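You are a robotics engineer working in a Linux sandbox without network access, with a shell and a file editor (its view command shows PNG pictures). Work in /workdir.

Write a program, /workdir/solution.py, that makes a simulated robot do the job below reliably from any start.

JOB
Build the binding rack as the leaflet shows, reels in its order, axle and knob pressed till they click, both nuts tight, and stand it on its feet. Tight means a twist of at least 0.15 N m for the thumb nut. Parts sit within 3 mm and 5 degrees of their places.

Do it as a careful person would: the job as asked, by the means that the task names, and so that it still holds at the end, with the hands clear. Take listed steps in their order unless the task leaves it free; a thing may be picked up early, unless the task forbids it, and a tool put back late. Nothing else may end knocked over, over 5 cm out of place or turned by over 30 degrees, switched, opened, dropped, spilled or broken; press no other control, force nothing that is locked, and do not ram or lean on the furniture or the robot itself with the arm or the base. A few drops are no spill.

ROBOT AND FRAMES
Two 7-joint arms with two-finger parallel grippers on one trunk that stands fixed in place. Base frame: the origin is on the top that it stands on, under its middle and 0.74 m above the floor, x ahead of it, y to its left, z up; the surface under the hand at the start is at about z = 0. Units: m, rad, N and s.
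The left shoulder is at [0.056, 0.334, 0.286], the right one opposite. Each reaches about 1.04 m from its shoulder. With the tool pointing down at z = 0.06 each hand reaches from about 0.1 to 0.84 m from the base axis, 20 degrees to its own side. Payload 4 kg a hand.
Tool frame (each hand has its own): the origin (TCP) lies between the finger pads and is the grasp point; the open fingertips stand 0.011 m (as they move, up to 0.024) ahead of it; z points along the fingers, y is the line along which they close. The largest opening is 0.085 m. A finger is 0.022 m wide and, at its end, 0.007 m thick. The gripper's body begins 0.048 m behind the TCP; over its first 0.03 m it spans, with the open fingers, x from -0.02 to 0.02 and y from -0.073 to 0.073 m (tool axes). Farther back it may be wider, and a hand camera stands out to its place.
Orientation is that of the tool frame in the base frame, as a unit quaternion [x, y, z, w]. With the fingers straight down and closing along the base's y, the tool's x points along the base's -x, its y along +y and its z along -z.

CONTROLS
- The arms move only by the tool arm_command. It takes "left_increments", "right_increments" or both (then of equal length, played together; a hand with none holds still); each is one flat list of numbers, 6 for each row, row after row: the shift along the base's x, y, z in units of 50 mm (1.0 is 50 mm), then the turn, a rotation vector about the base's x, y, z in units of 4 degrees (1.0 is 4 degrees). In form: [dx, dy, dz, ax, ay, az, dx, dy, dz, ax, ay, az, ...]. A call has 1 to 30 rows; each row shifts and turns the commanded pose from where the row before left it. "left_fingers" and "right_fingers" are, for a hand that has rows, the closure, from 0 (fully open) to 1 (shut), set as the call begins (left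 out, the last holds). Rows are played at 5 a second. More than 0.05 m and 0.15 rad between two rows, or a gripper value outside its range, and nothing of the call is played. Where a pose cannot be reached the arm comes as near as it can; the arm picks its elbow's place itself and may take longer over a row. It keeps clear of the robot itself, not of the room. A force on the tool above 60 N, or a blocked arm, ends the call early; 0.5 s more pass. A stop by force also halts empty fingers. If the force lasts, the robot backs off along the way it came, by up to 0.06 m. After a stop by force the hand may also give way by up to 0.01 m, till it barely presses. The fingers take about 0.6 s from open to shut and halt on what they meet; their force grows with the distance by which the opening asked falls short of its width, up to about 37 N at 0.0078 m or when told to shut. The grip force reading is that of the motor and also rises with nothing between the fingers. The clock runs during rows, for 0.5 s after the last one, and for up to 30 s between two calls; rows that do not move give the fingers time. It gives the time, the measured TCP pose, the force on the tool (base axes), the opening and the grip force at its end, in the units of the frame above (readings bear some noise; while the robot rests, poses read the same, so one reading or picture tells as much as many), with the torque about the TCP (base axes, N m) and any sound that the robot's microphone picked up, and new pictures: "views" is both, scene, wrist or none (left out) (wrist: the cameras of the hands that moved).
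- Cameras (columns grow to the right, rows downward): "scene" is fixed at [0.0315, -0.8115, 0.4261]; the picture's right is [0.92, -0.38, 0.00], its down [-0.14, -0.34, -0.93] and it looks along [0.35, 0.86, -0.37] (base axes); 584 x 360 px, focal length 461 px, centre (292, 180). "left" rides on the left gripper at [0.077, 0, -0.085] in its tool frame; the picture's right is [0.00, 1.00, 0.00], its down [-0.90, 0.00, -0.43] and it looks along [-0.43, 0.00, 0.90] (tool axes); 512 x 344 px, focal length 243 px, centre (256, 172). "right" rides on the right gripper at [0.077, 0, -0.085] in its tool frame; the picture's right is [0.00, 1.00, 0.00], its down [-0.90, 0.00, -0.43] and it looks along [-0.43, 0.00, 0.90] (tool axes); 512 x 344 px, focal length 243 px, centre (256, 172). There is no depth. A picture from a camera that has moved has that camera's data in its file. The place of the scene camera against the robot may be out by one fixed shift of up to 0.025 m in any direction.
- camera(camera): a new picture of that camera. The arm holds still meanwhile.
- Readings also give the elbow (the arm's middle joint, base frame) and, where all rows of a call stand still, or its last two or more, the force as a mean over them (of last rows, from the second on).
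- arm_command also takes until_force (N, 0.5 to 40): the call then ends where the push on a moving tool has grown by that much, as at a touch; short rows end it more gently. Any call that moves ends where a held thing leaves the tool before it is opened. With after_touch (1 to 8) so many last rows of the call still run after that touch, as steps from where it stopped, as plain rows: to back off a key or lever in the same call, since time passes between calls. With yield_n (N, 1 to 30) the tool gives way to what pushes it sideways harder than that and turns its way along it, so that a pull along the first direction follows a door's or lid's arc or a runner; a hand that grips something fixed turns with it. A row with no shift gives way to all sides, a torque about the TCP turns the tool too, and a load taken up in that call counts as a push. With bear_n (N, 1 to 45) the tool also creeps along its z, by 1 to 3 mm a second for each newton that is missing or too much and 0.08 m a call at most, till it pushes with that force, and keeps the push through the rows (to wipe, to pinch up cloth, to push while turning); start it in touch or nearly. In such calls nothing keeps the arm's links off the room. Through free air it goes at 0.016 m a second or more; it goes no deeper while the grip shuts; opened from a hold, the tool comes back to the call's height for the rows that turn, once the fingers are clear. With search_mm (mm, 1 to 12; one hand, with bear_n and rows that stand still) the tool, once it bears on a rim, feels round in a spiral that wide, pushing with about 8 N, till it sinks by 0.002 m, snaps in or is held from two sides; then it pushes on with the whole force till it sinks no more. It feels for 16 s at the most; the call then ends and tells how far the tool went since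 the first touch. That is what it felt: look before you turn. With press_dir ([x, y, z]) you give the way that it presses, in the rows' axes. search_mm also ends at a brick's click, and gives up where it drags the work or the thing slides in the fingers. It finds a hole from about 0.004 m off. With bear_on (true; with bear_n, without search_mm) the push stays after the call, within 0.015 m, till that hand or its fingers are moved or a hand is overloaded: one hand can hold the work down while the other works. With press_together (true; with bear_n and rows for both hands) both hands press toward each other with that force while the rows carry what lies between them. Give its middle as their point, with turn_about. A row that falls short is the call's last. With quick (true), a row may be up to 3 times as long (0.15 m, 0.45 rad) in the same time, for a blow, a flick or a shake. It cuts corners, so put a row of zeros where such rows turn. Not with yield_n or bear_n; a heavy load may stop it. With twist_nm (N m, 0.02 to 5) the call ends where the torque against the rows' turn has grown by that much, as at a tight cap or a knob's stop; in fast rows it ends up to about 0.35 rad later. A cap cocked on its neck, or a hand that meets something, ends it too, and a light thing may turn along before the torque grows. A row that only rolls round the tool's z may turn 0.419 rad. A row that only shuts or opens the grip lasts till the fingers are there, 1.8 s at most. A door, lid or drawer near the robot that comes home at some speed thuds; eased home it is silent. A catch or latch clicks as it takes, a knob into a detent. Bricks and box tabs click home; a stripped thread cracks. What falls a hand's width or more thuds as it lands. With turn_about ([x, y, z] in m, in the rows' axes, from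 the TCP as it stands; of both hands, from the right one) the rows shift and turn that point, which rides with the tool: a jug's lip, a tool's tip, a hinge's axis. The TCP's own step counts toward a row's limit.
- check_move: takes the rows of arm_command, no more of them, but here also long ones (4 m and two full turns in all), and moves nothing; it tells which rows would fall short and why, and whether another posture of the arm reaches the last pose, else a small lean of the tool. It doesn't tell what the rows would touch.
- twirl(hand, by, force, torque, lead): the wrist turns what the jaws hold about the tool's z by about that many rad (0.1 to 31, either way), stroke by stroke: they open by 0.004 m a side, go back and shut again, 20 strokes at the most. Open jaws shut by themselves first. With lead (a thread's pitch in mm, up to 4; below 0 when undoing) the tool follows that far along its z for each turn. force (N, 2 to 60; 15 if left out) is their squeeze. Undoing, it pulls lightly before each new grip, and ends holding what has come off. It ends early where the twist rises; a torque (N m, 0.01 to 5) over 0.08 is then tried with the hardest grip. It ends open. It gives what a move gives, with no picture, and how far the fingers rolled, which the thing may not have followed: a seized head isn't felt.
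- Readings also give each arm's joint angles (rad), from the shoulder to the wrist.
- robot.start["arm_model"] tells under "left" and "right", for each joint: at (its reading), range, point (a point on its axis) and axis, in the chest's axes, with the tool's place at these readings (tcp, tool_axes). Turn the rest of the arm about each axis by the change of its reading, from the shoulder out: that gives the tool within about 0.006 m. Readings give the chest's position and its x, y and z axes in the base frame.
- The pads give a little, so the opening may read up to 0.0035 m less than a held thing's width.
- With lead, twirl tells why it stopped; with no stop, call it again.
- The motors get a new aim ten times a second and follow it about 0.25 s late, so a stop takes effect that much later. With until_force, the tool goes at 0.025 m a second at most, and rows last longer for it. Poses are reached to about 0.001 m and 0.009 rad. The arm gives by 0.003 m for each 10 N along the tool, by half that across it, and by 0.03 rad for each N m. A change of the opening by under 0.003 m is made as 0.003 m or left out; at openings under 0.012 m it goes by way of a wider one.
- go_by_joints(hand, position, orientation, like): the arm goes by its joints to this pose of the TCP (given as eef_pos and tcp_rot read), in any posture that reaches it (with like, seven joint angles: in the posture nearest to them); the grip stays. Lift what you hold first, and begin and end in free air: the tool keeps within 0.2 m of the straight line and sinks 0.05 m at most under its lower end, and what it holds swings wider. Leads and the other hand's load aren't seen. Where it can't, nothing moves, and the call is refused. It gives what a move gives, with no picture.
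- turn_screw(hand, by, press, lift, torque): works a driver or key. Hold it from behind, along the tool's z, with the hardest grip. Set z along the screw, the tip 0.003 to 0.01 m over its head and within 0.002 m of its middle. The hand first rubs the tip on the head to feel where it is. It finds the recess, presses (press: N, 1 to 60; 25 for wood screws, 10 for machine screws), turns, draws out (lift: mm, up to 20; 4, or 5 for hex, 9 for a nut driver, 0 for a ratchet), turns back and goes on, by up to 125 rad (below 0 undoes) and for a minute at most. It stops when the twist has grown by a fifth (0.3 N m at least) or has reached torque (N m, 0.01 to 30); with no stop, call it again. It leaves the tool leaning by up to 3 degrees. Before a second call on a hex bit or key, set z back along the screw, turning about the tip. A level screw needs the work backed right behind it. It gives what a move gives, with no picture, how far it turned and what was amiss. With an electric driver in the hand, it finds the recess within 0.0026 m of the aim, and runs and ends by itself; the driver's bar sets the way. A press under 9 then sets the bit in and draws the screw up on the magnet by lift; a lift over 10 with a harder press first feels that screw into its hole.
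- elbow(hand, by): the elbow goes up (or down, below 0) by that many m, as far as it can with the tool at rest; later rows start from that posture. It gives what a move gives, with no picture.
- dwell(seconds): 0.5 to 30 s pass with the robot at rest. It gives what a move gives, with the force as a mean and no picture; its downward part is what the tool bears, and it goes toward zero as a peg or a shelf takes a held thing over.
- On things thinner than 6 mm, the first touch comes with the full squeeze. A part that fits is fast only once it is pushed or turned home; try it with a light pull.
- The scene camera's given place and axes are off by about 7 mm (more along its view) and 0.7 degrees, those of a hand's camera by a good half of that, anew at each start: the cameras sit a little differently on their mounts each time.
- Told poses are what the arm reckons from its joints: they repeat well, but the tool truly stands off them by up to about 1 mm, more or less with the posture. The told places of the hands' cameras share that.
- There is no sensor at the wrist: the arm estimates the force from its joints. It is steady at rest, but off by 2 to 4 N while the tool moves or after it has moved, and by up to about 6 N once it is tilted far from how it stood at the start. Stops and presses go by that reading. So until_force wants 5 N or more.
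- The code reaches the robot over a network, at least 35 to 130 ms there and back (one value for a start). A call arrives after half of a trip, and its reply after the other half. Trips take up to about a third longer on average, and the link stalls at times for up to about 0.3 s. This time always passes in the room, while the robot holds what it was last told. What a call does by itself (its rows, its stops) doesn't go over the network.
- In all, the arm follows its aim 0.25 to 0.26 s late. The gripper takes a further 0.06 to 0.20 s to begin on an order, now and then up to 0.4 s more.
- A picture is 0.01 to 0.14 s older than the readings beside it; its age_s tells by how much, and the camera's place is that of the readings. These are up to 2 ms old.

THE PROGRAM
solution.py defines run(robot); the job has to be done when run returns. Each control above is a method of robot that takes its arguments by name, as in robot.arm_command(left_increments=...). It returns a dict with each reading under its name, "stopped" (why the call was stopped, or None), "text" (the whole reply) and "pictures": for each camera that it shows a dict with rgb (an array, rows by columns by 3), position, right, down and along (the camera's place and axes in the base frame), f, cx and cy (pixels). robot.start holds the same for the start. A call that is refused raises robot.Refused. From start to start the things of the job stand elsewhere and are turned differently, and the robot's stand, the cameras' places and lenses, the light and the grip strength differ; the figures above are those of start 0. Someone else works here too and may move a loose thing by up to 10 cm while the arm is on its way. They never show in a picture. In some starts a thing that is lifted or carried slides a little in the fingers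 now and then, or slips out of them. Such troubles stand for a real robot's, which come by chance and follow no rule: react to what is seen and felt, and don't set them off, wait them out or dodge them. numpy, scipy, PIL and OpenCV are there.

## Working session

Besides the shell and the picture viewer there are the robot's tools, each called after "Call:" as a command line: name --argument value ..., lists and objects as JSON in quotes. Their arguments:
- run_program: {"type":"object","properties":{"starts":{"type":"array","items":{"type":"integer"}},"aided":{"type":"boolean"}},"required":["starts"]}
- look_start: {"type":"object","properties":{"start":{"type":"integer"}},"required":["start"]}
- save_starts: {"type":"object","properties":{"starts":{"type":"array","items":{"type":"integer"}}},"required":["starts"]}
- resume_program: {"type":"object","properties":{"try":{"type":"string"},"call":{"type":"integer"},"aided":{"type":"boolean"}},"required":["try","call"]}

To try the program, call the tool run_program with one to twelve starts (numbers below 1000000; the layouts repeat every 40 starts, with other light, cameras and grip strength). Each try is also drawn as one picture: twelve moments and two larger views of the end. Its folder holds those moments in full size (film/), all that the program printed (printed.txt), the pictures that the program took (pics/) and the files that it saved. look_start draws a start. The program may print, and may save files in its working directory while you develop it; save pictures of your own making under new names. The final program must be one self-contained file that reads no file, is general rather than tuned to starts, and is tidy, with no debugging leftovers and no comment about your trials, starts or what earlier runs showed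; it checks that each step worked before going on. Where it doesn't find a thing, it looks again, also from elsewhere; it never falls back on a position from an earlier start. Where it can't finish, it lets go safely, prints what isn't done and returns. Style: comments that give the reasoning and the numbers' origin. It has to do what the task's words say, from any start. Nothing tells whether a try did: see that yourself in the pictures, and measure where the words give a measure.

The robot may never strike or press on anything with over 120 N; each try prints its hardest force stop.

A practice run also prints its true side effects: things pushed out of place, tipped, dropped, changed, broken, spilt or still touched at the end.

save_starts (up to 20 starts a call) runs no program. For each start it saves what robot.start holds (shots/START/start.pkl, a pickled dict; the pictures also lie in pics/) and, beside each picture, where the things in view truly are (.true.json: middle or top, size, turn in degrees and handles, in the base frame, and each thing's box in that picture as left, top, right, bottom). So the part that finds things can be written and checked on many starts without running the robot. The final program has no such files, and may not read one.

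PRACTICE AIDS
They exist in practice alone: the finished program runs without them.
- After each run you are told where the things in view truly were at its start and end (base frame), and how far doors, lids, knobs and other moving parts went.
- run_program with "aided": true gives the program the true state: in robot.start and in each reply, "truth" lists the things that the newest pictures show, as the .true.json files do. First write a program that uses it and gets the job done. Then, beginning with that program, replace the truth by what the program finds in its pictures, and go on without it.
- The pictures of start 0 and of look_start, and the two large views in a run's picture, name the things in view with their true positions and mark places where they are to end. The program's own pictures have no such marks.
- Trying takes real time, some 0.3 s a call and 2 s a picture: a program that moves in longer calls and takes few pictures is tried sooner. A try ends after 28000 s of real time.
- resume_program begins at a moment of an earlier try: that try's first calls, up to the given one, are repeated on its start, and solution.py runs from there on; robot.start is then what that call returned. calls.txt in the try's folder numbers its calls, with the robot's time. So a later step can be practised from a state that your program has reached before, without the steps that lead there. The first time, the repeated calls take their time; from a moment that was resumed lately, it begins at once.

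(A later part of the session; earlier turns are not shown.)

```bash
cd /workdir && cat src/g_find.py
```

```text
# ---------------------------------------------------------------- finding things by colour
CELL = 0.002


def balanced(view):
    """The picture with the bench's grey set to 100, whatever the light and the colour cast."""
    _, saturation, bright = hsv(view.smooth[:200:4, ::4])
    grey = view.smooth[:200:4, ::4][(saturation < 0.25) & (bright > 50) & (bright < 200)]
    return view.smooth * (100 / np.median(grey, axis=0) if len(grey) > 200 else 0.85).astype(np.float32)


class Map:
    """A patch of the bench from above, at height z: the median of the views that see it.

    What stands higher shows at another place in each view, and so drops out.
    """

    def __init__(self, views, low, high, z, hiding):
        self.grid = plane_grid(np.arange(low[0], high[0], CELL), np.arange(low[1], high[1], CELL), z)
        size, hiding, layers = self.grid.shape[1::-1], spheres_of(hiding), []
        coarse = cv2.resize(self.grid, (size[0] // 4, size[1] // 4), interpolation=cv2.INTER_AREA)
        for view in views:
            layers.append(view.sample(self.grid, balanced(view)))
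            layers[-1][cv2.resize(view.sees(coarse, hiding).astype(np.float32), size) < 0.99] = np.inf
        layers = np.sort(layers, axis=0)
        count = np.isfinite(layers).sum(0, keepdims=True)
        self.seen = count[0, :, :, 0] > 0
        self.rgb = sum(np.take_along_axis(layers, k.clip(0), 0)[0] for k in ((count - 1) // 2, count // 2)) / 2
        self.rgb[~self.seen] = 100
        self.hue, self.saturation, self.bright = hsv(self.rgb)

    def mean(self, values, stencil):
        """Mean of values under a stencil laid on each cell, and the share of it that is seen."""
        def under(a):
            return cv2.filter2D(a.astype(np.float32), -1, (stencil / stencil.sum()).astype(np.float32),
                                borderType=cv2.BORDER_CONSTANT)
        share = under(self.seen)
        return under(values * self.seen) / np.maximum(share, 0.01), share

    def match(self, values, inside, outside):
        """How much more of values lies inside a shape than round it; 0 where little is seen."""
        (within, share), (around, _) = self.mean(values, inside), self.mean(values, outside)
        return (within - around) * np.clip(share / 0.8, 0, 1)

    def looks_like(self, thing):
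        """How much each cell has the colour of this thing, from 0 to 1."""
        if thing.kind in BOARDS:
            return (self.hue > 15) & (self.hue < 39) & (self.saturation > 0.3) & (self.saturation < 0.75)
        if thing.kind == 'reel':
            return has_colour(self.hue, self.saturation, thing.colour)
        return np.minimum(np.abs(np.log(self.against_bench())).max(2) / 0.35, 1)

    def against_bench(self):
        """Each cell's colour over that of the bench round it, which may lie in shadow."""
        rgb = self.rgb.clip(1, 255)
        return rgb / cv2.medianBlur(rgb.astype(np.uint8), 29)

    def peaks(self, score, least):
        """Cells of the local best scores, the best first."""
        top, cells = (score == cv2.dilate(score, np.ones((21, 21)))) & (score > least), []
        for cell in sorted(zip(*np.nonzero(top)), key=lambda cell: -score[cell]):
            if all(np.hypot(*np.subtract(cell, better)) > 10 for better in cells):
                cells.append(cell)
        return cells


def ring(inner, outer):
    reach = int(outer / CELL)
    distance = np.hypot(*np.mgrid[-reach:reach + 1, -reach:reach + 1]) * CELL
    return (distance >= inner) & (distance <= outer)


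def resting_poses(kind, fallen=False):
    """A thing's attitudes on the bench, over the origin. A fallen one has its own x up."""
    if kind in BOARDS:
        return [lying(0 * Z, yaw) for yaw in np.radians(np.arange(0, 180 if kind == 'holder' else 360, 6))]
    if not fallen:
        return [Pose()]
    radius, height, _ = TURNED[kind]
    side = Pose((height / 2, 0, radius + 0.002 * (kind == 'axle')), turn(Y, -np.pi / 2))
    return [lying(0 * Z, yaw) @ side
            for yaw in np.radians(np.arange(0, 360 if kind in ONE_WAY else 180, 4 if height > 0.05 else 15))]


def flipped(pose, thing):
    """A turned part's pose with its ends swapped; what is its own x stays."""
    return pose @ Pose(thing.height * Z, turn(X, np.pi))


def find_shapes(bench, model, poses, least):
    """Places where the bench shows a thing's shape and colour: (score, thing), the best first."""
    if model.kind in BOARDS:
        shape = BOARDS[model.kind][0]
    else:
        shape = np.vstack([circle(TURNED[model.kind][0], 16, z * Z)[0] for z in (0, model.height)])
    values, reach = bench.looks_like(model), 75
    best, best_pose = np.zeros(values.shape, np.float32), np.zeros(values.shape, int)
    for k, pose in enumerate(poses):
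        corners = np.round(pose.at(shape)[:, 1::-1] / CELL + reach).astype(np.int32)
        inside = np.zeros((2 * reach + 1,) * 2, np.uint8)
        cv2.fillPoly(inside, [corners if model.kind in BOARDS else cv2.convexHull(corners)], 1)
        score = bench.match(values, inside, cv2.dilate(inside, ring(0, 0.016).astype(np.uint8)) - inside)
        best_pose[score > best] = k
        best = np.maximum(best, score)
    return [(best[cell], Thing(model.kind, poses[best_pose[cell]].moved(flat(bench.grid[cell])), model.colour))
            for cell in bench.peaks(best, least)]


def has_colour(hue, saturation, colour):
    return (np.abs(hue - REEL_HUES[colour]) < {'red': 13, 'yellow': 9}.get(colour, 25)) & (saturation > 0.3)


def find_reels(bench):
    found = []
    for colour in REEL_HUES:
        score = bench.match(has_colour(bench.hue, bench.saturation, colour), ring(0.008, 0.027), ring(0.042, 0.054))
        found += [(score[cell], Thing('reel', lying(flat(bench.grid[cell])), colour))
                  for cell in bench.peaks(score, 0.6)]
    return found


def find_small_parts(bench):
    """Spacers, nuts and the knob: spots that differ from the bench round them.

    Against the bench, brass has at least 1.5 times as much green as blue. A spacer has
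    at least 1.14 times as much red as green, and the knob is just dark.
    """
    ratio = bench.against_bench()
    score = bench.match(bench.looks_like(Thing('spacer', Pose())), ring(0, 0.011), ring(0.021, 0.029))
    tints = np.dstack([bench.mean(ratio[..., k], ring(0, 0.010))[0] for k in range(3)])
    found = []
    for cell in bench.peaks(score, 0.6):
        red, green, blue = tints[cell]
        if green > 1.35 * blue or green < 0.75:
            kind = 'nut' if green > 1.35 * blue else 'spacer' if red > 1.075 * green else 'knob'
            found.append((score[cell], Thing(kind, lying(flat(bench.grid[cell])))))
    return found


def find_leaflet(views, corner):
    """Slide the sheet's border along the wall ahead till it is white inside and darker outside."""
    places = plane_grid(corner[0] - np.arange(0.15, 0.30, 0.006),
                        corner[1] - np.arange(0.2, BENCH_WIDTH - 0.2, 0.006)).reshape(-1, 3)
    points, out = border(SHEET_SHAPE, 0.03)
    score = np.zeros(len(places))
    for view in views:
        white = balanced(view).min(2)
        inside, outside = (view.sample(places[:, None] + SHEET.at(points + k * out), white) for k in (-0.007, 0.007))
        score += np.clip(inside - outside, -40, 40).mean(1)
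    return Thing('leaflet', lying(places[score.argmax()]))


def read_leaflet(views, leaflet):
    """The reels' colours in their order, or None if the views leave any doubt."""
    sheet, colours = leaflet.pose @ SHEET, list(REEL_HUES)
    spots = sheet.at(np.array(LEAFLET_REELS)[:, None] + [(0, y, 0) for y in (-0.006, 0, 0.006)])
    votes = np.zeros((4, 4))
    for view in views:
        hue, saturation, _ = hsv(view.sample(spots, balanced(view)))
        seen = view.sees(spots) & (sheet.local(view.camera.p)[2] > 0.1)
        for k, colour in enumerate(colours):
            votes[:, k] += (seen & has_colour(hue, saturation + 0.05, colour)).sum(1)
    first, second = np.sort(votes)[:, :-3:-1].T
    if len(set(votes.argmax(1))) == 4 and (first >= 3 + 2 * second).all():
        return [colours[k] for k in votes.argmax(1)]
    return None


def support(views, thing, scene):
    """The share of a thing's outline that lies on edges just where it is thought to be."""
    with supposing(thing, thing.pose):
        count, share = fit(views, [thing], scene, play=ON_BENCH.clip(max=0.001), reaches=(2.5,))[0]
    return share * min(1, count / 12)


def room_taken(thing, others, gap=0.0):
    """Whether a thing would stand where one of these things, or sets of spheres, is."""
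    own = spheres_of([thing, *thing.riders])
    cloud = np.vstack([o if isinstance(o, np.ndarray) else o.balls() for o in others] + [np.zeros((0, 4))])
    apart = np.linalg.norm(own[:, None, :3] - cloud[:, :3], axis=2) - own[:, 3:] - cloud[:, 3]
    return bool((apart < gap).any())


def detect(views, low, high, kinds, known, robot_parts, least=0.55):
    """Things of these kinds that stand on the bench between two corners, besides the known.

    Colour proposes them; they count once their outline fits. The likeliest come first.
    """
    tall = [t for t in known if t.height > 0.05 or t.kind in ('frame', 'leaflet')]
    proposals = []
    if kinds & {'cheek', 'holder', 'reel'}:
        bench = Map(views, low, high, 0.015, tall)
        proposals += find_reels(bench) if 'reel' in kinds else []
        for kind in sorted(kinds & {'cheek', 'holder'}):
            proposals += find_shapes(bench, Thing(kind, Pose()), resting_poses(kind), 0.66)
    if kinds & {'spacer', 'nut', 'knob'}:
        proposals += find_small_parts(Map(views, low, high, 0.008, tall))
    found = {}
    for score, thing in sorted(proposals, key=lambda proposal: -proposal[0]):
        if not room_taken(thing, [*known, *found, robot_parts], -0.012):
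            count, share = fit(views, [thing], known, reaches=(6, 4, 3, 2))[0]
            if count >= 12 and share >= least:
                found[thing] = score * share
    return sorted(found, key=lambda thing: -found[thing])


class Search:
    """Looks for one missing thing between two corners, besides the known ones.

    It may have been moved, or have fallen and ended in any attitude, on or against anything.
    """

    # Ranges of hue, saturation and brightness (the bench has 100); the second is for glare.
    BROWN = [((-10, 0.18, 0), (25, 1, 92)), ((-20, 0.1, 0), (20, 1, 110))]
    LOOKS = {'spacer': BROWN, 'sleeve': BROWN, 'knob': [((-60, 0, 0), (360, 0.3, 62))],
             'nut': [((25, 0.58, 20), (65, 1, np.inf)), ((37, 0.35, 20), (65, 1, np.inf))]}

    def __init__(self, views, low, high, thing, known, robot_parts):
        self.views, self.low, self.high, self.thing, self.known = views, low, high, thing, known
        self.cloud = np.vstack([spheres_of(known), robot_parts])
        self.masks = [self.mask(view) for view in views if thing.kind in (*self.LOOKS, 'reel')]

    def mask(self, view):
        """Where a picture has the thing's colour, with bores and glints filled in."""
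        colours = np.dstack(list(hsv(balanced(view))))
        if self.thing.kind == 'reel':
            mask = has_colour(colours[..., 0], colours[..., 1], self.thing.colour)
        else:
            mask = np.any([((colours >= low) & (colours <= high)).all(2) for low, high in self.LOOKS[self.thing.kind]], 0)
        return np.pad(cv2.morphologyEx(mask.astype(np.float32), cv2.MORPH_CLOSE, np.ones((7, 7)))[1:-1, 1:-1], 1)

    def votes(self, points):
        """For each point, how many views see it, and how many of those show the thing's colour there."""
        seen = np.array([view.sees(points, self.cloud) for view in self.views])
        shows = np.array([view.sample(points[None], mask)[0] > 0.5 for view, mask in zip(self.views, self.masks)])
        return seen.sum(0), (seen & shows).sum(0)

    def best(self, guesses, play):
        """Fit the thing from each of these poses; gives the best score (0 to 1) and its pose."""
        thing, best = self.thing, (0, None)
        for pose, reaches in itertools.product(guesses, ((4, 3, 2), (10, 6, 4, 3, 2))):
            with supposing(thing, pose):
                count, score = fit(self.views, [thing], self.known + thing.riders, play, reaches=reaches)[0]
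                spheres = thing.balls()
                if count < 20 or room_taken(thing, [cores(self.cloud)], -0.004) or (spheres[:, 2] < 0).any():
                    continue
                if self.masks:
                    seen, coloured = self.votes(spheres[:, :3])
                    score *= 0.5 + min(coloured.sum() / max(seen.sum(), 1), 0.5)
                if score > best[0]:
                    best = score, thing.pose
        return best

    def on_bench(self):
        """Poses, upright or fallen, in which the bench shows about the thing's shape."""
        thing, poses = self.thing, []
        tall = [t for t in self.known if t.height > 0.05 or t.kind in ('frame', 'leaflet')]
        bench = Map(self.views, self.low, self.high, min(TURNED.get(thing.kind, [BOARD])[0], 0.015), tall)
        for fallen in {'axle': [True]}.get(thing.kind, [False] + [True] * (thing.kind in TURNED)):
            poses += [found.pose for _, found in find_shapes(bench, thing, resting_poses(thing.kind, fallen), 0.25)
                      if not room_taken(found, [cores(self.cloud)], -0.007)][:5]
        # A fallen knob's shape does not tell its ends apart; its outline does.
        return poses + [flipped(pose, thing) for pose in poses if thing.kind == 'knob' and pose.R[2, 2] < 0.5]

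    def coloured_points(self):
        """Points 4 mm apart, on the bench or on something, that have the thing's colour in most
        views that see them. A fourth column has a weight, which is 1 where all those views agree."""
        tree, found = cKDTree(self.cloud[:, :3]), [np.zeros((0, 4))]
        size = min(max(2 * TURNED[self.thing.kind][0], self.thing.height), 0.06)
        for z in np.arange(0.002, TIP_Z + 0.02, 0.004):
            grid = plane_grid(*(np.arange(*ends, 0.004) for ends in zip(self.low, self.high)), z)
            points = grid[sum(view.sample(grid, mask) for view, mask in zip(self.views, self.masks)) > 1.5]
            distance, nearest = tree.query(points)
            gap = distance - self.cloud[nearest, 3]
            points = points[(gap > 0) & (np.minimum(gap, z) < size)][:20000]
            if len(points):
                seen, coloured = self.votes(points)
                share = coloured / np.maximum(seen, 1)
                found.append(np.column_stack([points, share ** 3])[(coloured >= 2) & (share > 0.6)])
        return np.vstack(found)

    def anywhere(self):
        """Poses in which the thing covers the most coloured points, at up to five places.

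        Pairs of points suggest its middle and, for a sleeve, its axis. A short part is
        tried in all attitudes.
        """
        (radius, height, _), rng = TURNED[self.thing.kind], np.random.default_rng(0)
        attitudes = [Z] + [unit(level(a) + up * Z) for up, step, end in ((1, 60, 360), (0, 45, 180))
                           for a in np.radians(np.arange(0, end, step))]
        attitudes += [-axis for axis in attitudes if self.thing.kind in ONE_WAY]
        left, poses = self.coloured_points(), []
        left = left[::1 + len(left) // 4000]
        for _ in range(5):
            if len(left) < 8:
                break
            points, weights = left[:, :3], left[:, 3]
            a, b = rng.choice(points, (2, 50000), p=weights / weights.sum())
            pairs = np.flatnonzero(np.linalg.norm(a - b, axis=1) < max(height, radius))[:800]
            offsets, axes = points - (a + b)[pairs, None] / 2, unit((a - b)[pairs] + 1e-6 * Z)
            along = np.einsum('npi,ni->np', offsets, axes)
            across = np.sqrt(np.maximum((offsets ** 2).sum(2) - along ** 2, 0))
            beyond = np.maximum(np.abs(along) - max(height / 2, radius), across - radius)
            k = ((beyond < 0) @ weights).argmax()
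            middle = np.average(points, 0, weights * (beyond[k] < 0.002))
            poses += [Pose(middle - height / 2 * axis, swing(Z, axis + 1e-6 * X))
                      for axis in ([axes[k]] if height > 0.05 else attitudes)]
            left = left[beyond[k] > 0.008]
        return poses

    def levelled(self, pose):
        """The pose nearest to this one in which a turned part rests on the bench alone."""
        kind, axis = self.thing.kind, pose.R[:, 2]
        rest = max(resting_poses(kind) + resting_poses(kind, True),
                   key=lambda rest: rest.R[:, 2] @ axis if kind in ONE_WAY else abs(rest.R[:, 2] @ axis))
        return rest.moved(flat(pose.at(self.thing.height / 2 * Z)))

    def result(self):
        """The thing's pose and whether it lies askew, or None."""
        guesses, least = self.on_bench(), least_share(self.thing) + 0.05
        score, pose = self.best(guesses, ON_BENCH)
        if score < 0.85 and self.thing.kind not in ('frame', 'holder'):
            free_score, free = self.best(guesses + (self.anywhere() if self.masks else []), ANYHOW)
            if free and self.thing.kind in TURNED:
                score, pose = max((score, pose), self.best([self.levelled(free)], ON_BENCH), key=lambda entry: entry[0])
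            # With all that freedom, an outline has to fit clearly better to count.
            if free_score > max(score + 0.1, least):
                return free, True
        return (pose, False) if score > least else None


def identify(views, corner, robot_parts):
    """All things of the job in a set of views, or None; calibrates the cameras on the way."""
    low, high = corner - (BENCH_DEPTH, BENCH_WIDTH), corner - 0.005
    leaflet = find_leaflet(views, corner)
    fit(views, [leaflet], [], reaches=(10, 6, 4))
    large = detect(views, low, high, {'reel', 'cheek', 'holder'}, [leaflet], robot_parts, least=0)
    if sorted(t.name for t in large) != sorted(['cheek', 'cheek', 'holder'] + [c + ' reel' for c in REEL_HUES]):
        return None
    fit(views, large, large + [leaflet], reaches=(8, 6, 4, 3), calibrate=True)
    if fit(views, [leaflet], [], play=ON_BENCH.clip(min=0.002), reaches=(5, 3, 2))[0][1] < 0.5:
        return None
    # Of the two cheeks, the frame is the one with rods.
    frame = max((t for t in large if t.kind == 'cheek'), key=lambda cheek: sum(
        support(views, Thing('rod', cheek.pose @ Pose(rod)), [leaflet]) for rod in RODS))
    frame.kind = frame.name = 'frame'
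    # The holder's board looks the same both ways round; the parts on it do not.
    holder = next(t for t in large if t.kind == 'holder')
    holder.pose = max((holder.pose @ lying(0 * Z, yaw) for yaw in (0, np.pi)), key=lambda pose: sum(
        support(views, Thing(kind, pose @ seat), [leaflet]) for kind, seat in HOLDER_SEATS))
    for kind, seat in HOLDER_SEATS:
        Thing(kind, seat).put_on(holder, seat)
    things = [leaflet] + large + holder.riders
    found = detect(views, low, high, {'spacer', 'nut', 'knob'}, things, robot_parts)
    small = [t for kind, count in SMALL_PARTS.items() for t in [t for t in found if t.kind == kind][:count]]
    if len(small) < sum(SMALL_PARTS.values()):
        return None
    fit(views, large + small, things + small, reaches=(4, 3, 2, 2), calibrate=True)
    return things + small
```

```bash
cd /workdir && cat src/d_view.py src/f_fit.py; sed -n 160,232p src/b_arm.py
```

```text
# ------------------------------------------------------------------------------- pictures
class View:
    """One picture, with the camera's true pose and what hides parts of it.

    mount is this camera's error on its mount (shift and turn in its own axes). It is shared
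    between the camera's views, so calibrating it corrects them all.
    """

    def __init__(self, picture, mount, tool, opening, robot_parts):
        self.rgb = picture['rgb']
        self.smooth = cv2.GaussianBlur(self.rgb.astype(np.float32), (0, 0), 0.7)
        axes = np.array([picture['right'], picture['down'], picture['along']]).T
        self.told = Pose(picture['position'], Rotation.from_matrix(axes).as_matrix())
        self.f, self.centre = picture['f'], np.array([picture['cx'], picture['cy']]) - 0.5
        self.mount, self.tool, self.opening, self.robot_parts = mount, tool, opening, robot_parts

    @property
    def camera(self):
        return self.told @ Pose(self.mount[:3], from_rotvec(self.mount[3:]))

    def project(self, points):
        local = self.camera.local(points)
        return self.centre + self.f * local[..., :2] / np.maximum(local[..., 2:], 1e-3)

    def at_height(self, pixels, z):
        """Where the rays through these pixels meet a level plane."""
        camera, pixels = self.camera, np.asarray(pixels, float)
        rays = np.concatenate([(pixels - self.centre) / self.f, np.ones_like(pixels[..., :1])], -1) @ camera.R.T
        return camera.p + rays * (z - camera.p[2]) / np.minimum(rays[..., 2:], -1e-3)

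    def sample(self, points, image=None):
        """Colours at a two-dimensional array of points."""
        return read(self.smooth if image is None else image, self.project(points))

    def sees(self, points, blockers=None, border=3):
        """Which points are in the picture and not behind the fingers, the robot or blockers."""
        shape, points = np.shape(points)[:-1], np.reshape(points, (-1, 3))
        pixels, eye = self.project(points), self.camera.p
        seen = ((pixels > border) & (pixels < np.array(self.rgb.shape[1::-1]) - 1 - border)).all(1)
        inside = np.flatnonzero(seen)
        start = self.tool.local(eye)
        span = self.tool.local(points[inside]) - start
        span[np.abs(span) < 1e-9] = 1e-9
        for pose, half in hand_boxes(self.opening)[:5]:
            a, b = (pose.p - half - 0.0015 - start) / span, (pose.p + half + 0.0015 - start) / span
            enter, leave = np.minimum(a, b).max(1), np.maximum(a, b).min(1)
            seen[inside[(enter < leave) & (enter < 1) & (leave > 0)]] = False
        spheres = self.robot_parts if blockers is None else np.vstack([self.robot_parts, blockers])
        rays, to_spheres = (points[inside] - eye).astype(np.float32), (spheres[:, :3] - eye).astype(np.float32)
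        lengths = np.linalg.norm(rays, axis=1, keepdims=True)
        along = rays / lengths @ to_spheres.T
        limit = np.sqrt(np.maximum((to_spheres ** 2).sum(1) - spheres[:, 3] ** 2, 0)).astype(np.float32)
        seen[inside[((along > limit) & (along < lengths)).any(1)]] = False
        return seen.reshape(shape)


def read(image, pixels):
    pixels = np.clip(pixels, -1e4, 1e4).astype(np.float32)
    return cv2.remap(image, pixels[..., 0], pixels[..., 1], cv2.INTER_LINEAR, borderMode=cv2.BORDER_REPLICATE)


def plane_grid(xs, ys, z=0.0):
    """Points of a level grid: x along the rows' index, y along the columns'."""
    return np.stack([*np.meshgrid(xs, ys, indexing='ij'), np.full((len(xs), len(ys)), z)], -1)


def hsv(colours):
    """Hue in degrees (red lies at 0, from -60 up), saturation and brightness."""
    colours = np.asarray(colours, np.float32)
    h, s, v = cv2.cvtColor(colours.reshape(-1, 1, 3), cv2.COLOR_RGB2HSV).reshape(-1, 3).T
    return (a.reshape(colours.shape[:-1]) for a in (np.where(h > 315, h - 360, h), s, v))


def find_corner(views):
    """x of the wall ahead and y of the wall on the left (None where not seen).

    Both run along the base's axes, and show as lines where grey bench meets brown panelling.
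    """
    cell = 0.005
    xs, ys = np.arange(-0.1, 0.9, cell), np.arange(-0.7, 0.95, cell)
    grid, votes = plane_grid(xs, ys), [np.zeros(len(xs)), np.zeros(len(ys))]
    for view in views:
        hue, saturation, bright = hsv(view.sample(grid))
        seen = view.sees(grid)
        bench = seen & (saturation < 0.35) & (bright > 30)
        wall = seen & (saturation > 0.55) & (hue > 5) & (hue < 42)
        for axis in (0, 1):
            edge = np.all([np.roll(bench, k, axis) for k in (1, 3, 6)]
                          + [np.roll(wall, -k, axis) for k in (1, 3, 6, 15)], axis=0)
            votes[axis] += edge.sum(1 - axis)
    corner = []
    for values, count, least in zip((xs, ys), votes, (0.6, 0.36)):
        count = np.convolve(count * (values > least) * (values < values[-16]), [1, 1, 1], 'same')
        corner.append(values[count.argmax()] if count.max() > 20 else None)
    return corner


# --------------------------------------------------------- measuring things by their edges
# How far a thing may be from where it is thought to be: shifts (m) and turns (rad).
ON_BENCH = np.array([0.02, 0.02, 1e-5, 1e-5, 1e-5, 0.2])
ASKEW = np.array([0.005, 0.005, 0.002, 0.15, 0.15, 0.15])
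ANYHOW = np.array([0.01, 0.01, 0.01, 0.4, 0.4, 0.4])
MOUNT_PLAY = np.array([0.004, 0.004, 0.008, 0.007, 0.007, 0.007])


def find_edges(view, points, tangents, out, reach):
    """Search across each outline point for the sharpest change of colour.

    Gives how far outward it lies (px), its contrast, and how many pixels the outline
    would move outward for a shift of the point along each axis.
    """
    camera = view.camera
    local = camera.local(points)
    slope = view.f / local[:, 2, None, None] * (
        camera.R.T[:2] - (local[:, :2] / local[:, 2:])[:, :, None] * camera.R.T[2])
    along = unit(np.einsum('nij,nj->ni', slope, tangents))
    normals = along[:, ::-1] * (1, -1)
    normals *= np.sign(np.einsum('ni,nij,nj->n', normals, slope, out))[:, None]
    steps = np.arange(-reach - 0.75, reach + 0.76, 0.25)
    across = view.project(points)[:, None] + steps[:, None] * normals[:, None]
    profile = sum(read(view.smooth, across + k * along[:, None]) for k in (-1, 0, 1)) / 3
    change = np.linalg.norm(profile[:, 6:] - profile[:, :-6], axis=2)
    steps = steps[3:-3]
    best = (change * np.exp(-0.5 * (steps / reach) ** 2)).argmax(1)
    # The middle of the peak's upper half is steadier than its very top.
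    peak = change[np.arange(len(best)), best]
    mass = np.maximum(change - 0.6 * peak[:, None], 0) * (np.abs(steps - steps[best, None]) <= 1.5) + 1e-9
    contrast = peak * ((best > 0) & (best < len(steps) - 1))
    return mass @ steps / mass.sum(1), contrast, np.einsum('ni,nij->nj', normals, slope)


def pad_outline(view):
    """The far edges and the tips of the finger pads, in the form of Thing.outline."""
    tip, half = finger_reach(view.opening) - 0.0004, FINGER_HALF - 0.0002
    edges = [(line((-half, y, tip - 0.005), (-half, y, tip - 0.026), 0.003), Z, -X) for y in (-1, 1)]
    edges += [(line((-0.007, y, tip), (0.007, y, tip), 0.002), X, Z) for y in (-1, 1)]
    points, tangents, out = (np.vstack([np.broadcast_to(edge[k], edge[0].shape) for edge in edges])
                             for k in range(3))
    return view.tool.at(points * (1, view.opening / 2, 1)), tangents @ view.tool.R.T, out @ view.tool.R.T


def fit(views, things, scene, play=ON_BENCH, tool=None, reaches=(8, 5, 3, 2, 2), calibrate=False):
    """Move things, with their riders, till their outlines lie on the edges in the views.

    scene is all that may hide them. play says how freely each thing moves along and about
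    the base's axes, or those of the tool that holds it. With calibrate, the cameras' mounts
    are fitted too: far things tell their turn, and the hand's own pads their shift. Gives
    for each thing the number of outline points in view, and the share that lie on an edge.
    """
    axes = tool.R if tool else np.eye(3)
    pivots = [tool.p if tool else thing.middle for thing in things]
    spheres = {t: t.balls() for t in scene if not t.lost}
    pieces = [(k, piece, np.vstack([np.zeros((0, 4))] + [
                  spheres[t] for t in spheres if t not in (piece, piece.carrier)]))
              for k, thing in enumerate(things) for piece in [thing, *thing.riders]]
    pieces += [(-1, None, None)] * calibrate
    mounts = list({id(view.mount): view.mount for view in views}.values()) if calibrate else []
    # Blur makes outlines look a little wide or narrow: a seventh unknown for each thing.
    spread = np.concatenate([np.append(play, 0.5)] * len(things) + [MOUNT_PLAY] * len(mounts))
    total = np.concatenate([np.zeros(7 * len(things))] + mounts)

    def equations(view, reach, k, piece, hiding):
        """Gains, misses, weights and owners for a piece of thing k in one view; k = -1 is the pads."""
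        camera = view.camera
        edges = pad_outline(view) if k < 0 else piece.outline(camera.p)
        seen = slice(None) if k < 0 else view.sees(edges[0], hiding, border=reach + 2)
        points, tangents, out = (a[seen] for a in edges)
        if len(points) < 4:
            return None
        miss, contrast, gain = find_edges(view, points, tangents, out, reach * (2 if k < 0 else 1))
        J = np.zeros((len(points), len(total)))
        if k >= 0:
            J[:, 7 * k:7 * k + 7] = np.hstack(
                [gain @ axes, np.cross(points - pivots[k], gain) @ axes, np.ones((len(points), 1))])
            miss = miss - total[7 * k + 6]
        for m, mount in enumerate(mounts):
            if mount is view.mount:
                J[:, 7 * len(things) + 6 * m:][:, :6] = -np.hstack(
                    [gain @ camera.R, np.cross(points - camera.p, gain) @ camera.R])
        # An edge counts as met within 0.8 px, or close up within the 0.5 mm that parts are true to.
        slack = np.maximum(0.8, 0.0005 * np.linalg.norm(gain, axis=1))
        return J, miss, slack, np.clip((contrast - 3) / 12, 0, 1), np.full(len(points), k)

    for reach in reaches:
        parts = list(filter(None, (equations(view, reach, *piece) for view in views for piece in pieces)))
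        if not parts:
            return [(0, 0.0)] * len(things)
        J, miss, slack, weight, owner = map(np.concatenate, zip(*parts))
        step = np.zeros(len(total))
        for scale in np.geomspace(reach, 0.2 * reach, 6):
            robust = weight / (1 + ((miss - J @ step) / scale) ** 2)
            step = np.linalg.solve(J.T @ (robust[:, None] * J) + np.diag(spread ** -2),
                                   J.T @ (robust * miss) - total / spread ** 2)
        total += step
        for k, (thing, pivot) in enumerate(zip(things, pivots)):
            shift, spin = axes @ step[7 * k:7 * k + 3], from_rotvec(axes @ step[7 * k + 3:7 * k + 6])
            thing.pose = Pose(pivot + shift, spin) @ thing.pose.moved(-pivot)
            pivots[k] = pivot + shift
        for m, mount in enumerate(mounts):
            mount += step[7 * len(things) + 6 * m:][:6]
    on_edge = (np.abs(miss - J @ step) < slack) & (weight > 0.25)
    return [((owner == k).sum(), on_edge[owner == k].sum() / max((owner == k).sum(), 1))
            for k in range(len(things))]


def least_share(thing):
    """How much of a thing's outline has to be found. On a crowded frame, parts shade each other's edges."""
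    return 0.45 if len(thing.riders) > 5 else 0.55


def refit(views, thing, scene, guesses=None, tool=None):
    """Correct one thing's pose, if most of its outline is found; None if too little is in view.

    guesses are (pose to set out from, play, by how much it has to beat those before it).
    A wide search can latch onto a neighbour's edge and a narrow one fall short, so each
    guess gets several.
    """
    before = best = thing.pose
    best_share, most = 0, 0
    for (pose, play, lead), reaches in itertools.product(
            guesses or [(before, ASKEW if thing.askew else ON_BENCH, 0.07)],
            ((3, 2, 2), (6, 4, 3, 2), (10, 6, 4, 3, 2))):
        thing.pose = pose
        count, share = fit(views, [thing], scene, play, tool, reaches)[0]
        most = max(most, count)
        if count >= 8 and share > max(least_share(thing), best_share + lead):
            best, best_share = thing.pose, share
    thing.pose = best
    return best is not before if most >= 8 else None



    Clearances are what is left beyond a margin: 3 mm for the hand, whose place is known
    to about 1 mm, 15 mm for the links, and 12 mm more toward the robot itself, where the
    controller would step in. A load has none, since it may lie close by its neighbours.
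    """
    FAR = 0.06

    def __init__(self, arm, things, robot_parts, corner, floor, opening, load, mates):
        """load is a list of boxes in the tool frame. It and the fingers may come as near as
        they like to the bench and to the spheres in mates."""
        self.arm, self.corner, self.floor = arm, corner, floor
        margin = np.array([0, 0, 0, 0.012])
        self.cloud = np.vstack([mates, things, robot_parts + margin])
        for_hand = np.vstack([self.cloud, arm.column + margin]) + (0, 0, 0, 0.003)
        for_load = np.vstack([things, robot_parts, arm.column]) - (0, 0, 0, 0.002)
        self.boxes = [(pose, half, k < 2, for_hand[len(mates) * (k < 2):].astype(np.float32))
                      for k, (pose, half) in enumerate(hand_boxes(opening))]
        self.boxes += [(pose, half, True, for_load.astype(np.float32)) for pose, half in load]

    def hand_clearance(self, p, R):
        clear = np.full(len(p), self.FAR)
        for pose, half, may_touch, cloud in self.boxes:
            centres, radii = cloud[:, :3], cloud[:, 3]
            middle, axes = p + R @ pose.p, R @ pose.R
            spread = np.abs(axes) @ half
            above = middle[:, 2] - spread[:, 2] - self.floor
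            above = np.where(above > -0.002, self.FAR, above) if may_touch and not self.floor \
                else above - 0.008
            clear = np.minimum(clear, np.minimum(
                above, (self.corner - middle[:, :2] - spread[:, :2]).min(1) - 0.015))
            middle = middle.astype(np.float32)
            apart = (middle ** 2).sum(1)[:, None] + (centres ** 2).sum(1) - 2 * middle @ centres.T
            i, j = np.nonzero(apart < (np.linalg.norm(half) + radii + self.FAR / 2) ** 2)
            beyond = np.abs(np.einsum('nij,ni->nj', axes[i], centres[j] - middle[i])) - half
            gap = np.linalg.norm(np.maximum(beyond, 0), axis=1) + np.minimum(beyond.max(1), 0)
            np.minimum.at(clear, i, gap - radii[j])
        return clear

    def link_clearance(self, joints):
        middles = self.arm.link_balls(joints)
        radii = self.arm.LINKS[:, 3] + 0.015
        walls = np.minimum((self.corner - middles[..., :2]).min(-1), middles[..., 2] - self.floor)
        # The upper arm's root cannot shun a wall that stands close by the shoulder.
        root = np.where(np.arange(len(radii)) < 3, 0.015, 0)
        clear = (walls - radii + root).min(-1)
        cloud = self.cloud[self.cloud[:, 2] + self.cloud[:, 3] > middles[..., 2].min() - 0.12]
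        centres = cloud[:, :3].astype(np.float32)
        for k, radius in enumerate(radii):
            middle = middles[:, k].astype(np.float32)
            apart = (middle ** 2).sum(1)[:, None] + (centres ** 2).sum(1) - 2 * middle @ centres.T
            clear = np.minimum(clear, (np.sqrt(np.maximum(apart, 0)) - cloud[:, 3]).min(1) - radius)
        return np.minimum(clear, self.FAR)

    def line_clearance(self, p, R):
        """The hand's least clearance along each of the lines that sample_lines gives."""
        return self.hand_clearance(p.reshape(-1, 3), R.reshape(-1, 3, 3)).reshape(p.shape[:2]).min(1)

    def clearance(self, q):
        joints, _, p, R = self.arm.forward(q)
        return np.minimum(self.hand_clearance(p, R), self.link_clearance(joints))

    def postures(self, options, q_now):
        """Rank ways to run through a few tool poses in straight lines.

        options is a list of (cost, poses), all with equally many poses. Gives a list of
        (cost, option's index, postures at the first and the last pose), the best first.
        """
        p, R = sample_lines([poses for _, poses in options])
        steps, clear = p.shape[1], self.line_clearance(p, R)
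        tries = np.array(list(itertools.product(
            np.flatnonzero(clear > 0), np.radians([0, -12, 12, -25, 25, -45, 45]), (1, -1))))
        if not len(tries):
            return []
```

```bash
cd /workdir && cat exp/dev.py off.py mock.py; cat resume.sh summ.py
```

```text
# ---- development harness
import pickle as _pk, time as _tm
np.set_printoptions(precision=4, suppress=True, linewidth=170)
_LOG=open('dev.txt','w'); _VIEWS=open('views.pkl','wb'); _N=[0]; _T0=_tm.time()
_print=print
def dbg(*a): _print(*a,file=_LOG,flush=True)
_call=Hands.call
def _call2(self,control,**k):
    _N[0]+=1
    try: st=_call(self,control,**k)
    except Exception as e: dbg(_N[0],'REFUSED',control,e); raise
    h=k.get('hand') or ('left' if 'left_increments' in k else 'right'); o=self.reading
    ex=[l[:150] for l in o['text'].split('\n') if not l.startswith(('left_','right_','chest','t:','left joints','right joints'))]
    n=len(k.get(h+'_increments',[]))//6
    ex=[e for e in ex if e]
    if n==1 and len(k)==1 and not ex: return st
    dbg(' ',_N[0],'t%.0f'%o['t'],'r%.0f'%(_tm.time()-_T0),control[:5],h[0],n or '',{a:(round(b,2) if isinstance(b,float) else b) for a,b in k.items() if a not in('hand','position','orientation','like') and 'incr' not in a} or '',np.array(o[h+'_eef_pos']),'F',np.array(o[h+'_ft_force']),'w',o[h+'_gripper_width'],('dq %.2f'%np.abs(np.array(k['like'])-self.joints(h)).max()) if 'like' in k else '',ex or '')
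    return st
Hands.call=_call2
_K={'frame':'rack frame','spacer':'spacer ring','reel':'binding reel','sleeve':'rail sleeve','cheek':'end cheek','axle':'reel axle','nut':'thumb nut','knob':'axle knob','holder':'rail holder'}
def _mid(t): return t.pose.at((0,-0.033,0.1075)) if t.kind=='frame' else t.middle
_vinit=View.__init__
def _vinit2(self,picture,mount,tool,opening,parts):
    _vinit(self,picture,mount,tool,opening,parts)
    import sys; f=sys._getframe(1); st=[]
    while f and len(st)<5: st.append(f.f_code.co_name); f=f.f_back
    hand=sys._getframe(1).f_locals.get('hand'); H=sys._getframe(1).f_locals.get('self')
    things=[(t.kind,t.name,t.pose.p,t.pose.R,t.lost) for t in getattr(H,'things',[])]
    self.n=_N[0]
    for tr in (getattr(getattr(H,'robot',None),'_truth',None) or []) if things else []:
        c=[t for t in H.things if _K.get(t.kind)==tr['name'] and t.kind!='holder']
        if c:
            e,t=min(((_mid(t)-tr['centre'],t) for t in c),key=lambda x:np.linalg.norm(x[0]))
            if np.linalg.norm(e)>(0.004 if t in H.held.values() else 0.008): dbg('    OFF v%d'%_N[0],tr['name'],tr['centre'],'tilt',tr['tilt'],'nearest',t.name,(e*1000).round(0),'held' if t in H.held.values() else '','lost' if any(t.lost for t in c) else '')
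    _pk.dump(dict(n=_N[0],hand=hand,corner=getattr(H,'corner',None),carriers=[t.carrier and H.things.index(t.carrier) for t in getattr(H,'things',[])],stack=st,picture=picture,mount=mount.copy(),p=tool.p,R=tool.R,opening=opening,parts=parts,things=things,truth=getattr(getattr(H,'robot',None),'_truth',None)),_VIEWS); _VIEWS.flush()
View.__init__=_vinit2
class _Robot:
    def __init__(s,r): s._r=r; s._truth=r.start.get('truth')
    def __getattr__(s,a): return getattr(s._r,a)
    def camera(s,**k):
        _N[0]+=1; o=s._r.camera(**k); s._truth=o.get('truth'); return o
    def check_move(s,**k):
        _N[0]+=1; return s._r.check_move(**k)
def _true(H,thing):
    K={'frame':'rack frame','spacer':'spacer ring','reel':'binding reel','sleeve':'rail sleeve','cheek':'end cheek','axle':'reel axle','nut':'thumb nut','knob':'axle knob','holder':'rail holder'}
    m=_mid(thing)
    c=[t for t in getattr(H.robot,'_truth',None) or [] if t['name']==K[thing.kind]]
    if not c: return ''
    t=min(c,key=lambda t:np.linalg.norm(t['centre']-m))
    return 'est-true %s tilt %s'%(((m-t['centre'])*1000).round(1),t.get('tilt'))+(' dyaw %.1f'%np.degrees(wrap(thing.pose.yaw-np.radians(t['yaw']))) if thing.kind in BOARDS else '')
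_last=[]
_fit=fit
def fit(*a,**k):
    _last.append(_fit(*a,**k)); return _last[-1]
def _wrap(name,get):
    f=getattr(Lookout,name)
    def g(self,view,x,*a,**k):
        t=get(self,x); p=t.pose; _last.clear(); r='LOST'
        try: r=f(self,view,x,*a,**k); return r
        finally: dbg('   ',name,'v%d'%view.n,t.name,r,' '.join('%d/%.2f'%l[0] for l in _last),'moved',((t.middle-(p@t.pose.inverse()).at(t.middle))*1000).round(1),'turn',np.degrees(to_rotvec(t.pose.R@p.R.T)).round(1),_true(self,t))
    setattr(Lookout,name,g)
_wrap('measure',lambda s,x:x); _wrap('measure_hold',lambda s,x:s.held[x])
def _trace(cls,name,before=None,after=None):
    f=getattr(cls,name)
    def g(self,*a,**k):
        if before: dbg('==',name,*before(self,*a,**k))
        c=_tm.process_time(); r=f(self,*a,**k)
        if after: dbg('   ',name,'->',*after(self,r,*a,**k),'cpu %.0f'%(_tm.process_time()-c))
        return r
    setattr(cls,name,g)
_trace(Handler,'take',lambda s,t,w:(t.name,t.pose.p,w.hand,'lean %.0f'%np.degrees(w.tag.lean),'side %.0f'%np.degrees(heading(w.poses[-1].R[:,0])),'cost %.2f'%w.cost))
_trace(Handler,'feel_in',lambda s,h,top:('SHORT',s.held[h].name,s.held[h].pose.p,top),lambda s,r,h,top:(r,s.held[h].pose.p))
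_trace(Handler,'lower',None,lambda s,r,h,pl:(s.held[h].name,'off seat',((s.held[h].pose.p-pl.pose.p)*1000).round(1)))
_trace(Handler,'put_down',lambda s,h:(h,s.held[h].name))
_trace(Lookout,'find',lambda s,t,pl=():(t.name,t.pose.p,len(pl)),lambda s,r,t,pl=():(t.middle,'tilt %.0f'%np.degrees(np.arccos(np.clip(t.pose.R[2,2],-1,1))),'ASKEW' if t.askew else '',t.carrier and t.carrier.name,_true(s,t)))
_trace(Search,'best',None,lambda s,r,g,pl:(len(g),'bench' if pl is ON_BENCH else 'any','%.2f'%r[0],r[1] and r[1].at(s.thing.height/2*Z)))
_trace(Handler,'rescue',lambda s,t:(t.name,t.middle,t.mishaps),lambda s,r,t:(r,))
_trace(Handler,'spare_place',None,lambda s,r,*a:(r and (r.carrier and r.carrier.name,r.seat.p,r.seat.R[:,2].round(1)),))
_trace(RackHandler,'reach_round',lambda s,w:(w.hand,'lean %.0f'%np.degrees(w.tag.lean),w.tag.pose.p,'cost %.2f'%w.cost,'route',len(w.poses),'frame',s.frame.pose.p,'yaw %.0f'%np.degrees(s.frame.pose.yaw)))
_trace(Job,'make_room',lambda s,w,th:([t.name for t in th],),lambda s,r,w,th:())
_trace(RackHandler,'wrench',None,lambda s,r,h,n,*a:(r,'turns %.2f'%(n.turned/2/np.pi)))
_trace(RackHandler,'screw_plans',None,lambda s,r,n:([(round(c,2),h.hand,t[0].tag) for c,h,t in r[:4]],))
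def print(*a): _print(*a); dbg('PRINT',*a)
import io as _io, base64 as _b64, zlib as _zl, types as _ty, traceback as _tb
class _P(_pk.Pickler):
    def persistent_id(s,o):
        if isinstance(o,Pose):
            for k,(_,seat) in enumerate(STEPS):
                if o is seat: return 'STEP%d'%k
        if isinstance(o,(type,_ty.FunctionType)) and globals().get(o.__name__) is o and o.__module__==Pose.__module__: return o.__name__
class _U(_pk.Unpickler):
    def persistent_load(s,n): return STEPS[int(n[4:])][1] if n.startswith('STEP') else globals()[n]
def ckpt(job,label='',**extra):
    d={k:v for k,v in job.__dict__.items() if k not in('robot',)}
    d['reading']={k:v for k,v in job.reading.items() if k not in('pictures','truth')}
    with open('ck_%d.pkl'%_N[0],'wb') as f: _P(f).dump((d,extra))
    dbg('## ckpt',_N[0],label)
def _ck(cls,name):
    if not hasattr(cls,name): return
    f=getattr(cls,name)
    def g(self,*a,**k):
        ckpt(self,name+' %d'%self.done); return f(self,*a,**k)
    setattr(cls,name,g)
for _n in ('step','lower','tighten','stand_up','press_home','find_lost_'): _ck(Job,_n)
_STATE=None
def experiment(job,extra): job.build()
_run=run
def run(robot):
    _pk.dump({k:v for k,v in robot.start.items() if k!='pictures'},open('start.pkl','wb'))
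    try:
        if _STATE:
            d,extra=_U(_io.BytesIO(_zl.decompress(_b64.b64decode(_STATE[1])))).load(); _N[0]=_STATE[0]
            job=Job.__new__(Job); job.__dict__.update(d); job.robot=_Robot(robot)
            if not hasattr(job,'done'):
                job.done=len(job.frame.riders); job.fast=set(job.frame.riders[:1]); job.way_out=dict.fromkeys(HANDS)
                for k,r in enumerate(job.frame.riders): r.seat=STEPS[k][1]
            for t in job.things: t.__dict__.setdefault('turned',0.0); t.__dict__.setdefault('askew',False); t.__dict__.setdefault('mishaps',0)
            job.__dict__.setdefault('cleared',set())
            experiment(job,extra)
        else: _run(_Robot(robot))
    except Exception: dbg(_tb.format_exc(limit=-3)); print('EXC',_tb.format_exc().splitlines()[-1])
    finally: dbg('real %.0f s, cpu %.0f s'%(_tm.time()-_T0,_tm.process_time()))
import sys; sys.path.insert(0,'/workdir')
from tools import *
from lib import *
import lib, time
np.set_printoptions(precision=4,suppress=True,linewidth=170)
def views_of(d, calibrated=False):
    mounts={h:np.zeros(6) for h in HANDS}; V=[]
    D=dumps(d+'/views.pkl')
    for i,r in enumerate(D):
        h=r['hand'] or HANDS[i%2]
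        v=View(r['picture'],r['mount'] if calibrated else mounts[h],Pose(r['p'],r['R']),r['opening'],r['parts']); v.hand=h; v.rec=r; V.append(v)
    return V,mounts
SURV={int(d.split('start')[1]):d for d in sorted(glob.glob('/workdir/runs/009_*')+glob.glob('/workdir/runs/010_*'))}
KIND={'rack frame':'frame','spacer ring':'spacer','binding reel':'reel','rail sleeve':'sleeve','end cheek':'cheek','reel axle':'axle','thumb nut':'nut','axle knob':'knob'}
def true_things(tr):
    T=[]
    for t in tr:
        k=KIND.get(t['name'])
        if not k: continue
        P=lying([*t['centre'][:2],t['foot_top_z'][0]],np.radians(t['yaw']))
        if k in('frame','cheek'): P=P@Pose((0,0.033,0))
        T.append(Thing(k,P))
    return T
def draw(v,things,k=3,crop=None,scene=None):
    im=cv2.resize(v.rgb,None,fx=k,fy=k,interpolation=cv2.INTER_CUBIC)
    for t in things:
        if t.kind=='leaflet': p=t.balls()[:,:3]; s=v.sees(p)
        else:
            p=t.outline(v.camera.p)[0]
            s=v.sees(p,np.vstack([o.balls() for o in (scene or things) if o is not t and o is not t.carrier]+[np.zeros((0,4))]))
        for u,ok in zip((v.project(p)+0.5)*k-0.5,s):
            if abs(u).max()<5000: cv2.circle(im,(int(round(u[0])),int(round(u[1]))),1,(0,255,0) if ok else (255,0,0),-1)
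    return im
import mock
def world(s,cls):
    c,T=pickle.load(open('/workdir/tmp/worlds.pkl','rb'))[s]
    J=cls(mock.Mock(lib,s)); J.corner=c; J.floor=0.0
    J.things=[Thing(k,Pose(p,R),col) for k,col,p,R in T]
    h=J.all('holder')[0]
    for t in J.all('axle')+J.all('sleeve'): t.put_on(h,h.pose.inverse()@t.pose)
    J.order=list(REEL_HUES)
    J.find_homes()
    return J
import io
class _U(pickle.Unpickler):
    def persistent_load(s,n): return STEPS[int(n[4:])][1] if n.startswith("STEP") else getattr(lib,n)
def job_at(run,n):
    d,extra=_U(open('/workdir/runs/%s/ck_%d.pkl'%(run,n),'rb')).load()
    J=Job.__new__(Job); J.__dict__.update(d); s=int(run.split('start')[1])
    M=mock.Mock(lib,s%40); M.arms=J.arms; M.o=dict(J.reading); M.q={h:J.joints(h) for h in HANDS}; M.o['stopped']=None; M.o['text']=''; J.robot=M
    for t in J.things: t.__dict__.setdefault('askew',False); t.__dict__.setdefault('mishaps',0)
    J.__dict__.setdefault('cleared',set())
    return J,extra
def random_world(seed,cls):
    W=pickle.load(open('/workdir/tmp/worlds.pkl','rb')); rng=np.random.default_rng(seed); S=sorted(W)
    s=S[rng.integers(len(S))]; J=world(s,cls); F=J.fixtures[J.fixtures[:,2]<0.06]
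    def gap(a,B):
        A=a.balls(); return (np.linalg.norm(A[:,None,:2]-B[:,:2],axis=2)-A[:,3:]-B[:,3]).min()
    placed=J.all('leaflet')
    for kind in ('holder','frame','cheek','reel','spacer','nut','knob'):
        pool=[(np.append(c,0)-Thing(k,Pose(p,R)).middle,Pose(p,R).yaw) for c,T in W.values() for k,col,p,R in T if k==kind]
        for t in J.all(kind):
            for n in range(10000):
                d,yaw=pool[rng.integers(len(pool))]
                xy=J.corner-d[:2]+rng.normal(0,0.015 if kind=='holder' else 0.04+n*1e-4,2)
                t.pose=lying(0*Z,yaw if kind=='holder' else rng.uniform(0,7)); t.pose=t.pose.moved(flat(np.append(xy,0)-t.middle))
                b=t.balls()[:,:2]
                if gap(t,spheres_of(placed))>0.02 and gap(t,F)>0.012 and (b<J.corner-0.04).all() and (b>J.corner-(0.74,1.08)).all(): break
            placed.append(t)
    return J
_world=world
def world(s,cls,_r=[0]):
    if s<1000: return _world(s,cls)
    return random_world(s,cls)
"""Kinematic stand-in for the robot, for dry runs of the planner."""
import sys, numpy as np, pickle, os
sys.path.insert(0,'/workdir')
from tools import load
from scipy.spatial.transform import Rotation
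class Mock:
    class Refused(Exception): pass
    def __init__(s,S,n):
        s.S=S; s.start=load(n); s.arms={h:S.Arm(s.start,h) for h in S.HANDS}; s.o=dict(s.start); s.o['text']=''
        s.q={h:np.array(s.start[h+'_joint angles']) for h in S.HANDS}
    def rd(s):
        s.o=dict(s.o)
        for h in s.q:
            _,_,p,R=s.arms[h].forward(s.q[h]); s.o[h+'_eef_pos']=list(p.round(4)); s.o[h+'_tcp_rot']=Rotation.from_matrix(R).as_quat(); s.o[h+'_joint angles']=s.q[h]
        return s.o
    def go_by_joints(s,hand,position,orientation,like):
        s.o['t']+=0.8+np.abs(s.q[hand]-like).max()/0.35; s.q[hand]=np.array(like); return s.rd()
    def arm_command(s,**k):
        for h in s.q:
            if h+'_fingers' in k: s.o[h+'_gripper_width']=0.085*(1-k[h+'_fingers'])
            _,_,p,R=s.arms[h].forward(s.q[h])
            for r in np.reshape(k.get(h+'_increments',[]),(-1,6)):
                p=p+r[:3]*0.05; R=Rotation.from_rotvec(r[3:]*np.radians(4)).as_matrix()@R; s.o['t']+=0.2
                s.q[h]=s.arms[h].follow(s.q[h][None],p[None],R[None])[0][0]
        return s.rd()
    def camera(s,camera): return {'pictures':s.start['pictures']}
#!/bin/bash
# usage: resume.sh RUN CALL [experiment.py]
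python - "$1" "$2" <<'P' > tmp/state.py
import sys,zlib,base64
print('_STATE=(%s,%r)'%(sys.argv[2],base64.b64encode(zlib.compress(open('runs/%s/ck_%s.pkl'%(sys.argv[1],sys.argv[2]),'rb').read()))))
P
./build.sh exp/dev.py tmp/state.py $3
import sys,glob,re
for d in sorted(glob.glob('/workdir/runs/%s_*'%sys.argv[1])):
    L=open(d+'/dev.txt').read().splitlines(); out=[]
    for l in L:
        if l.startswith('== take'):
            m=re.match(r'== take (.*?) \[.*\] (\w)\w+ lean (\S+)',l); out.append(' %s:%s%s'%(m[1].replace(' reel',''),m[2],'' if m[3] in('0','38') else '/'+m[3]))
        elif l.startswith('SHORT'): out.append('.')
        elif 'measure' in l and ' False ' in l: out.append('<%s F v%s>'%(l.split()[0][7:],l.split()[1][1:]))
        elif 'REFUSED' in l: out.append('<ref>')
        elif 'thud' in l: out.append('<thud %s>'%l.split()[0])
        elif l.startswith(('!!','press')): out.append(' {'+l.strip('! ')[:90]+'}')
        elif l.startswith(('<run','real')) or 'Error' in l[:20]: out.append(' | '+l[:110])
    print(d.split('/')[-1],''.join(out))
```

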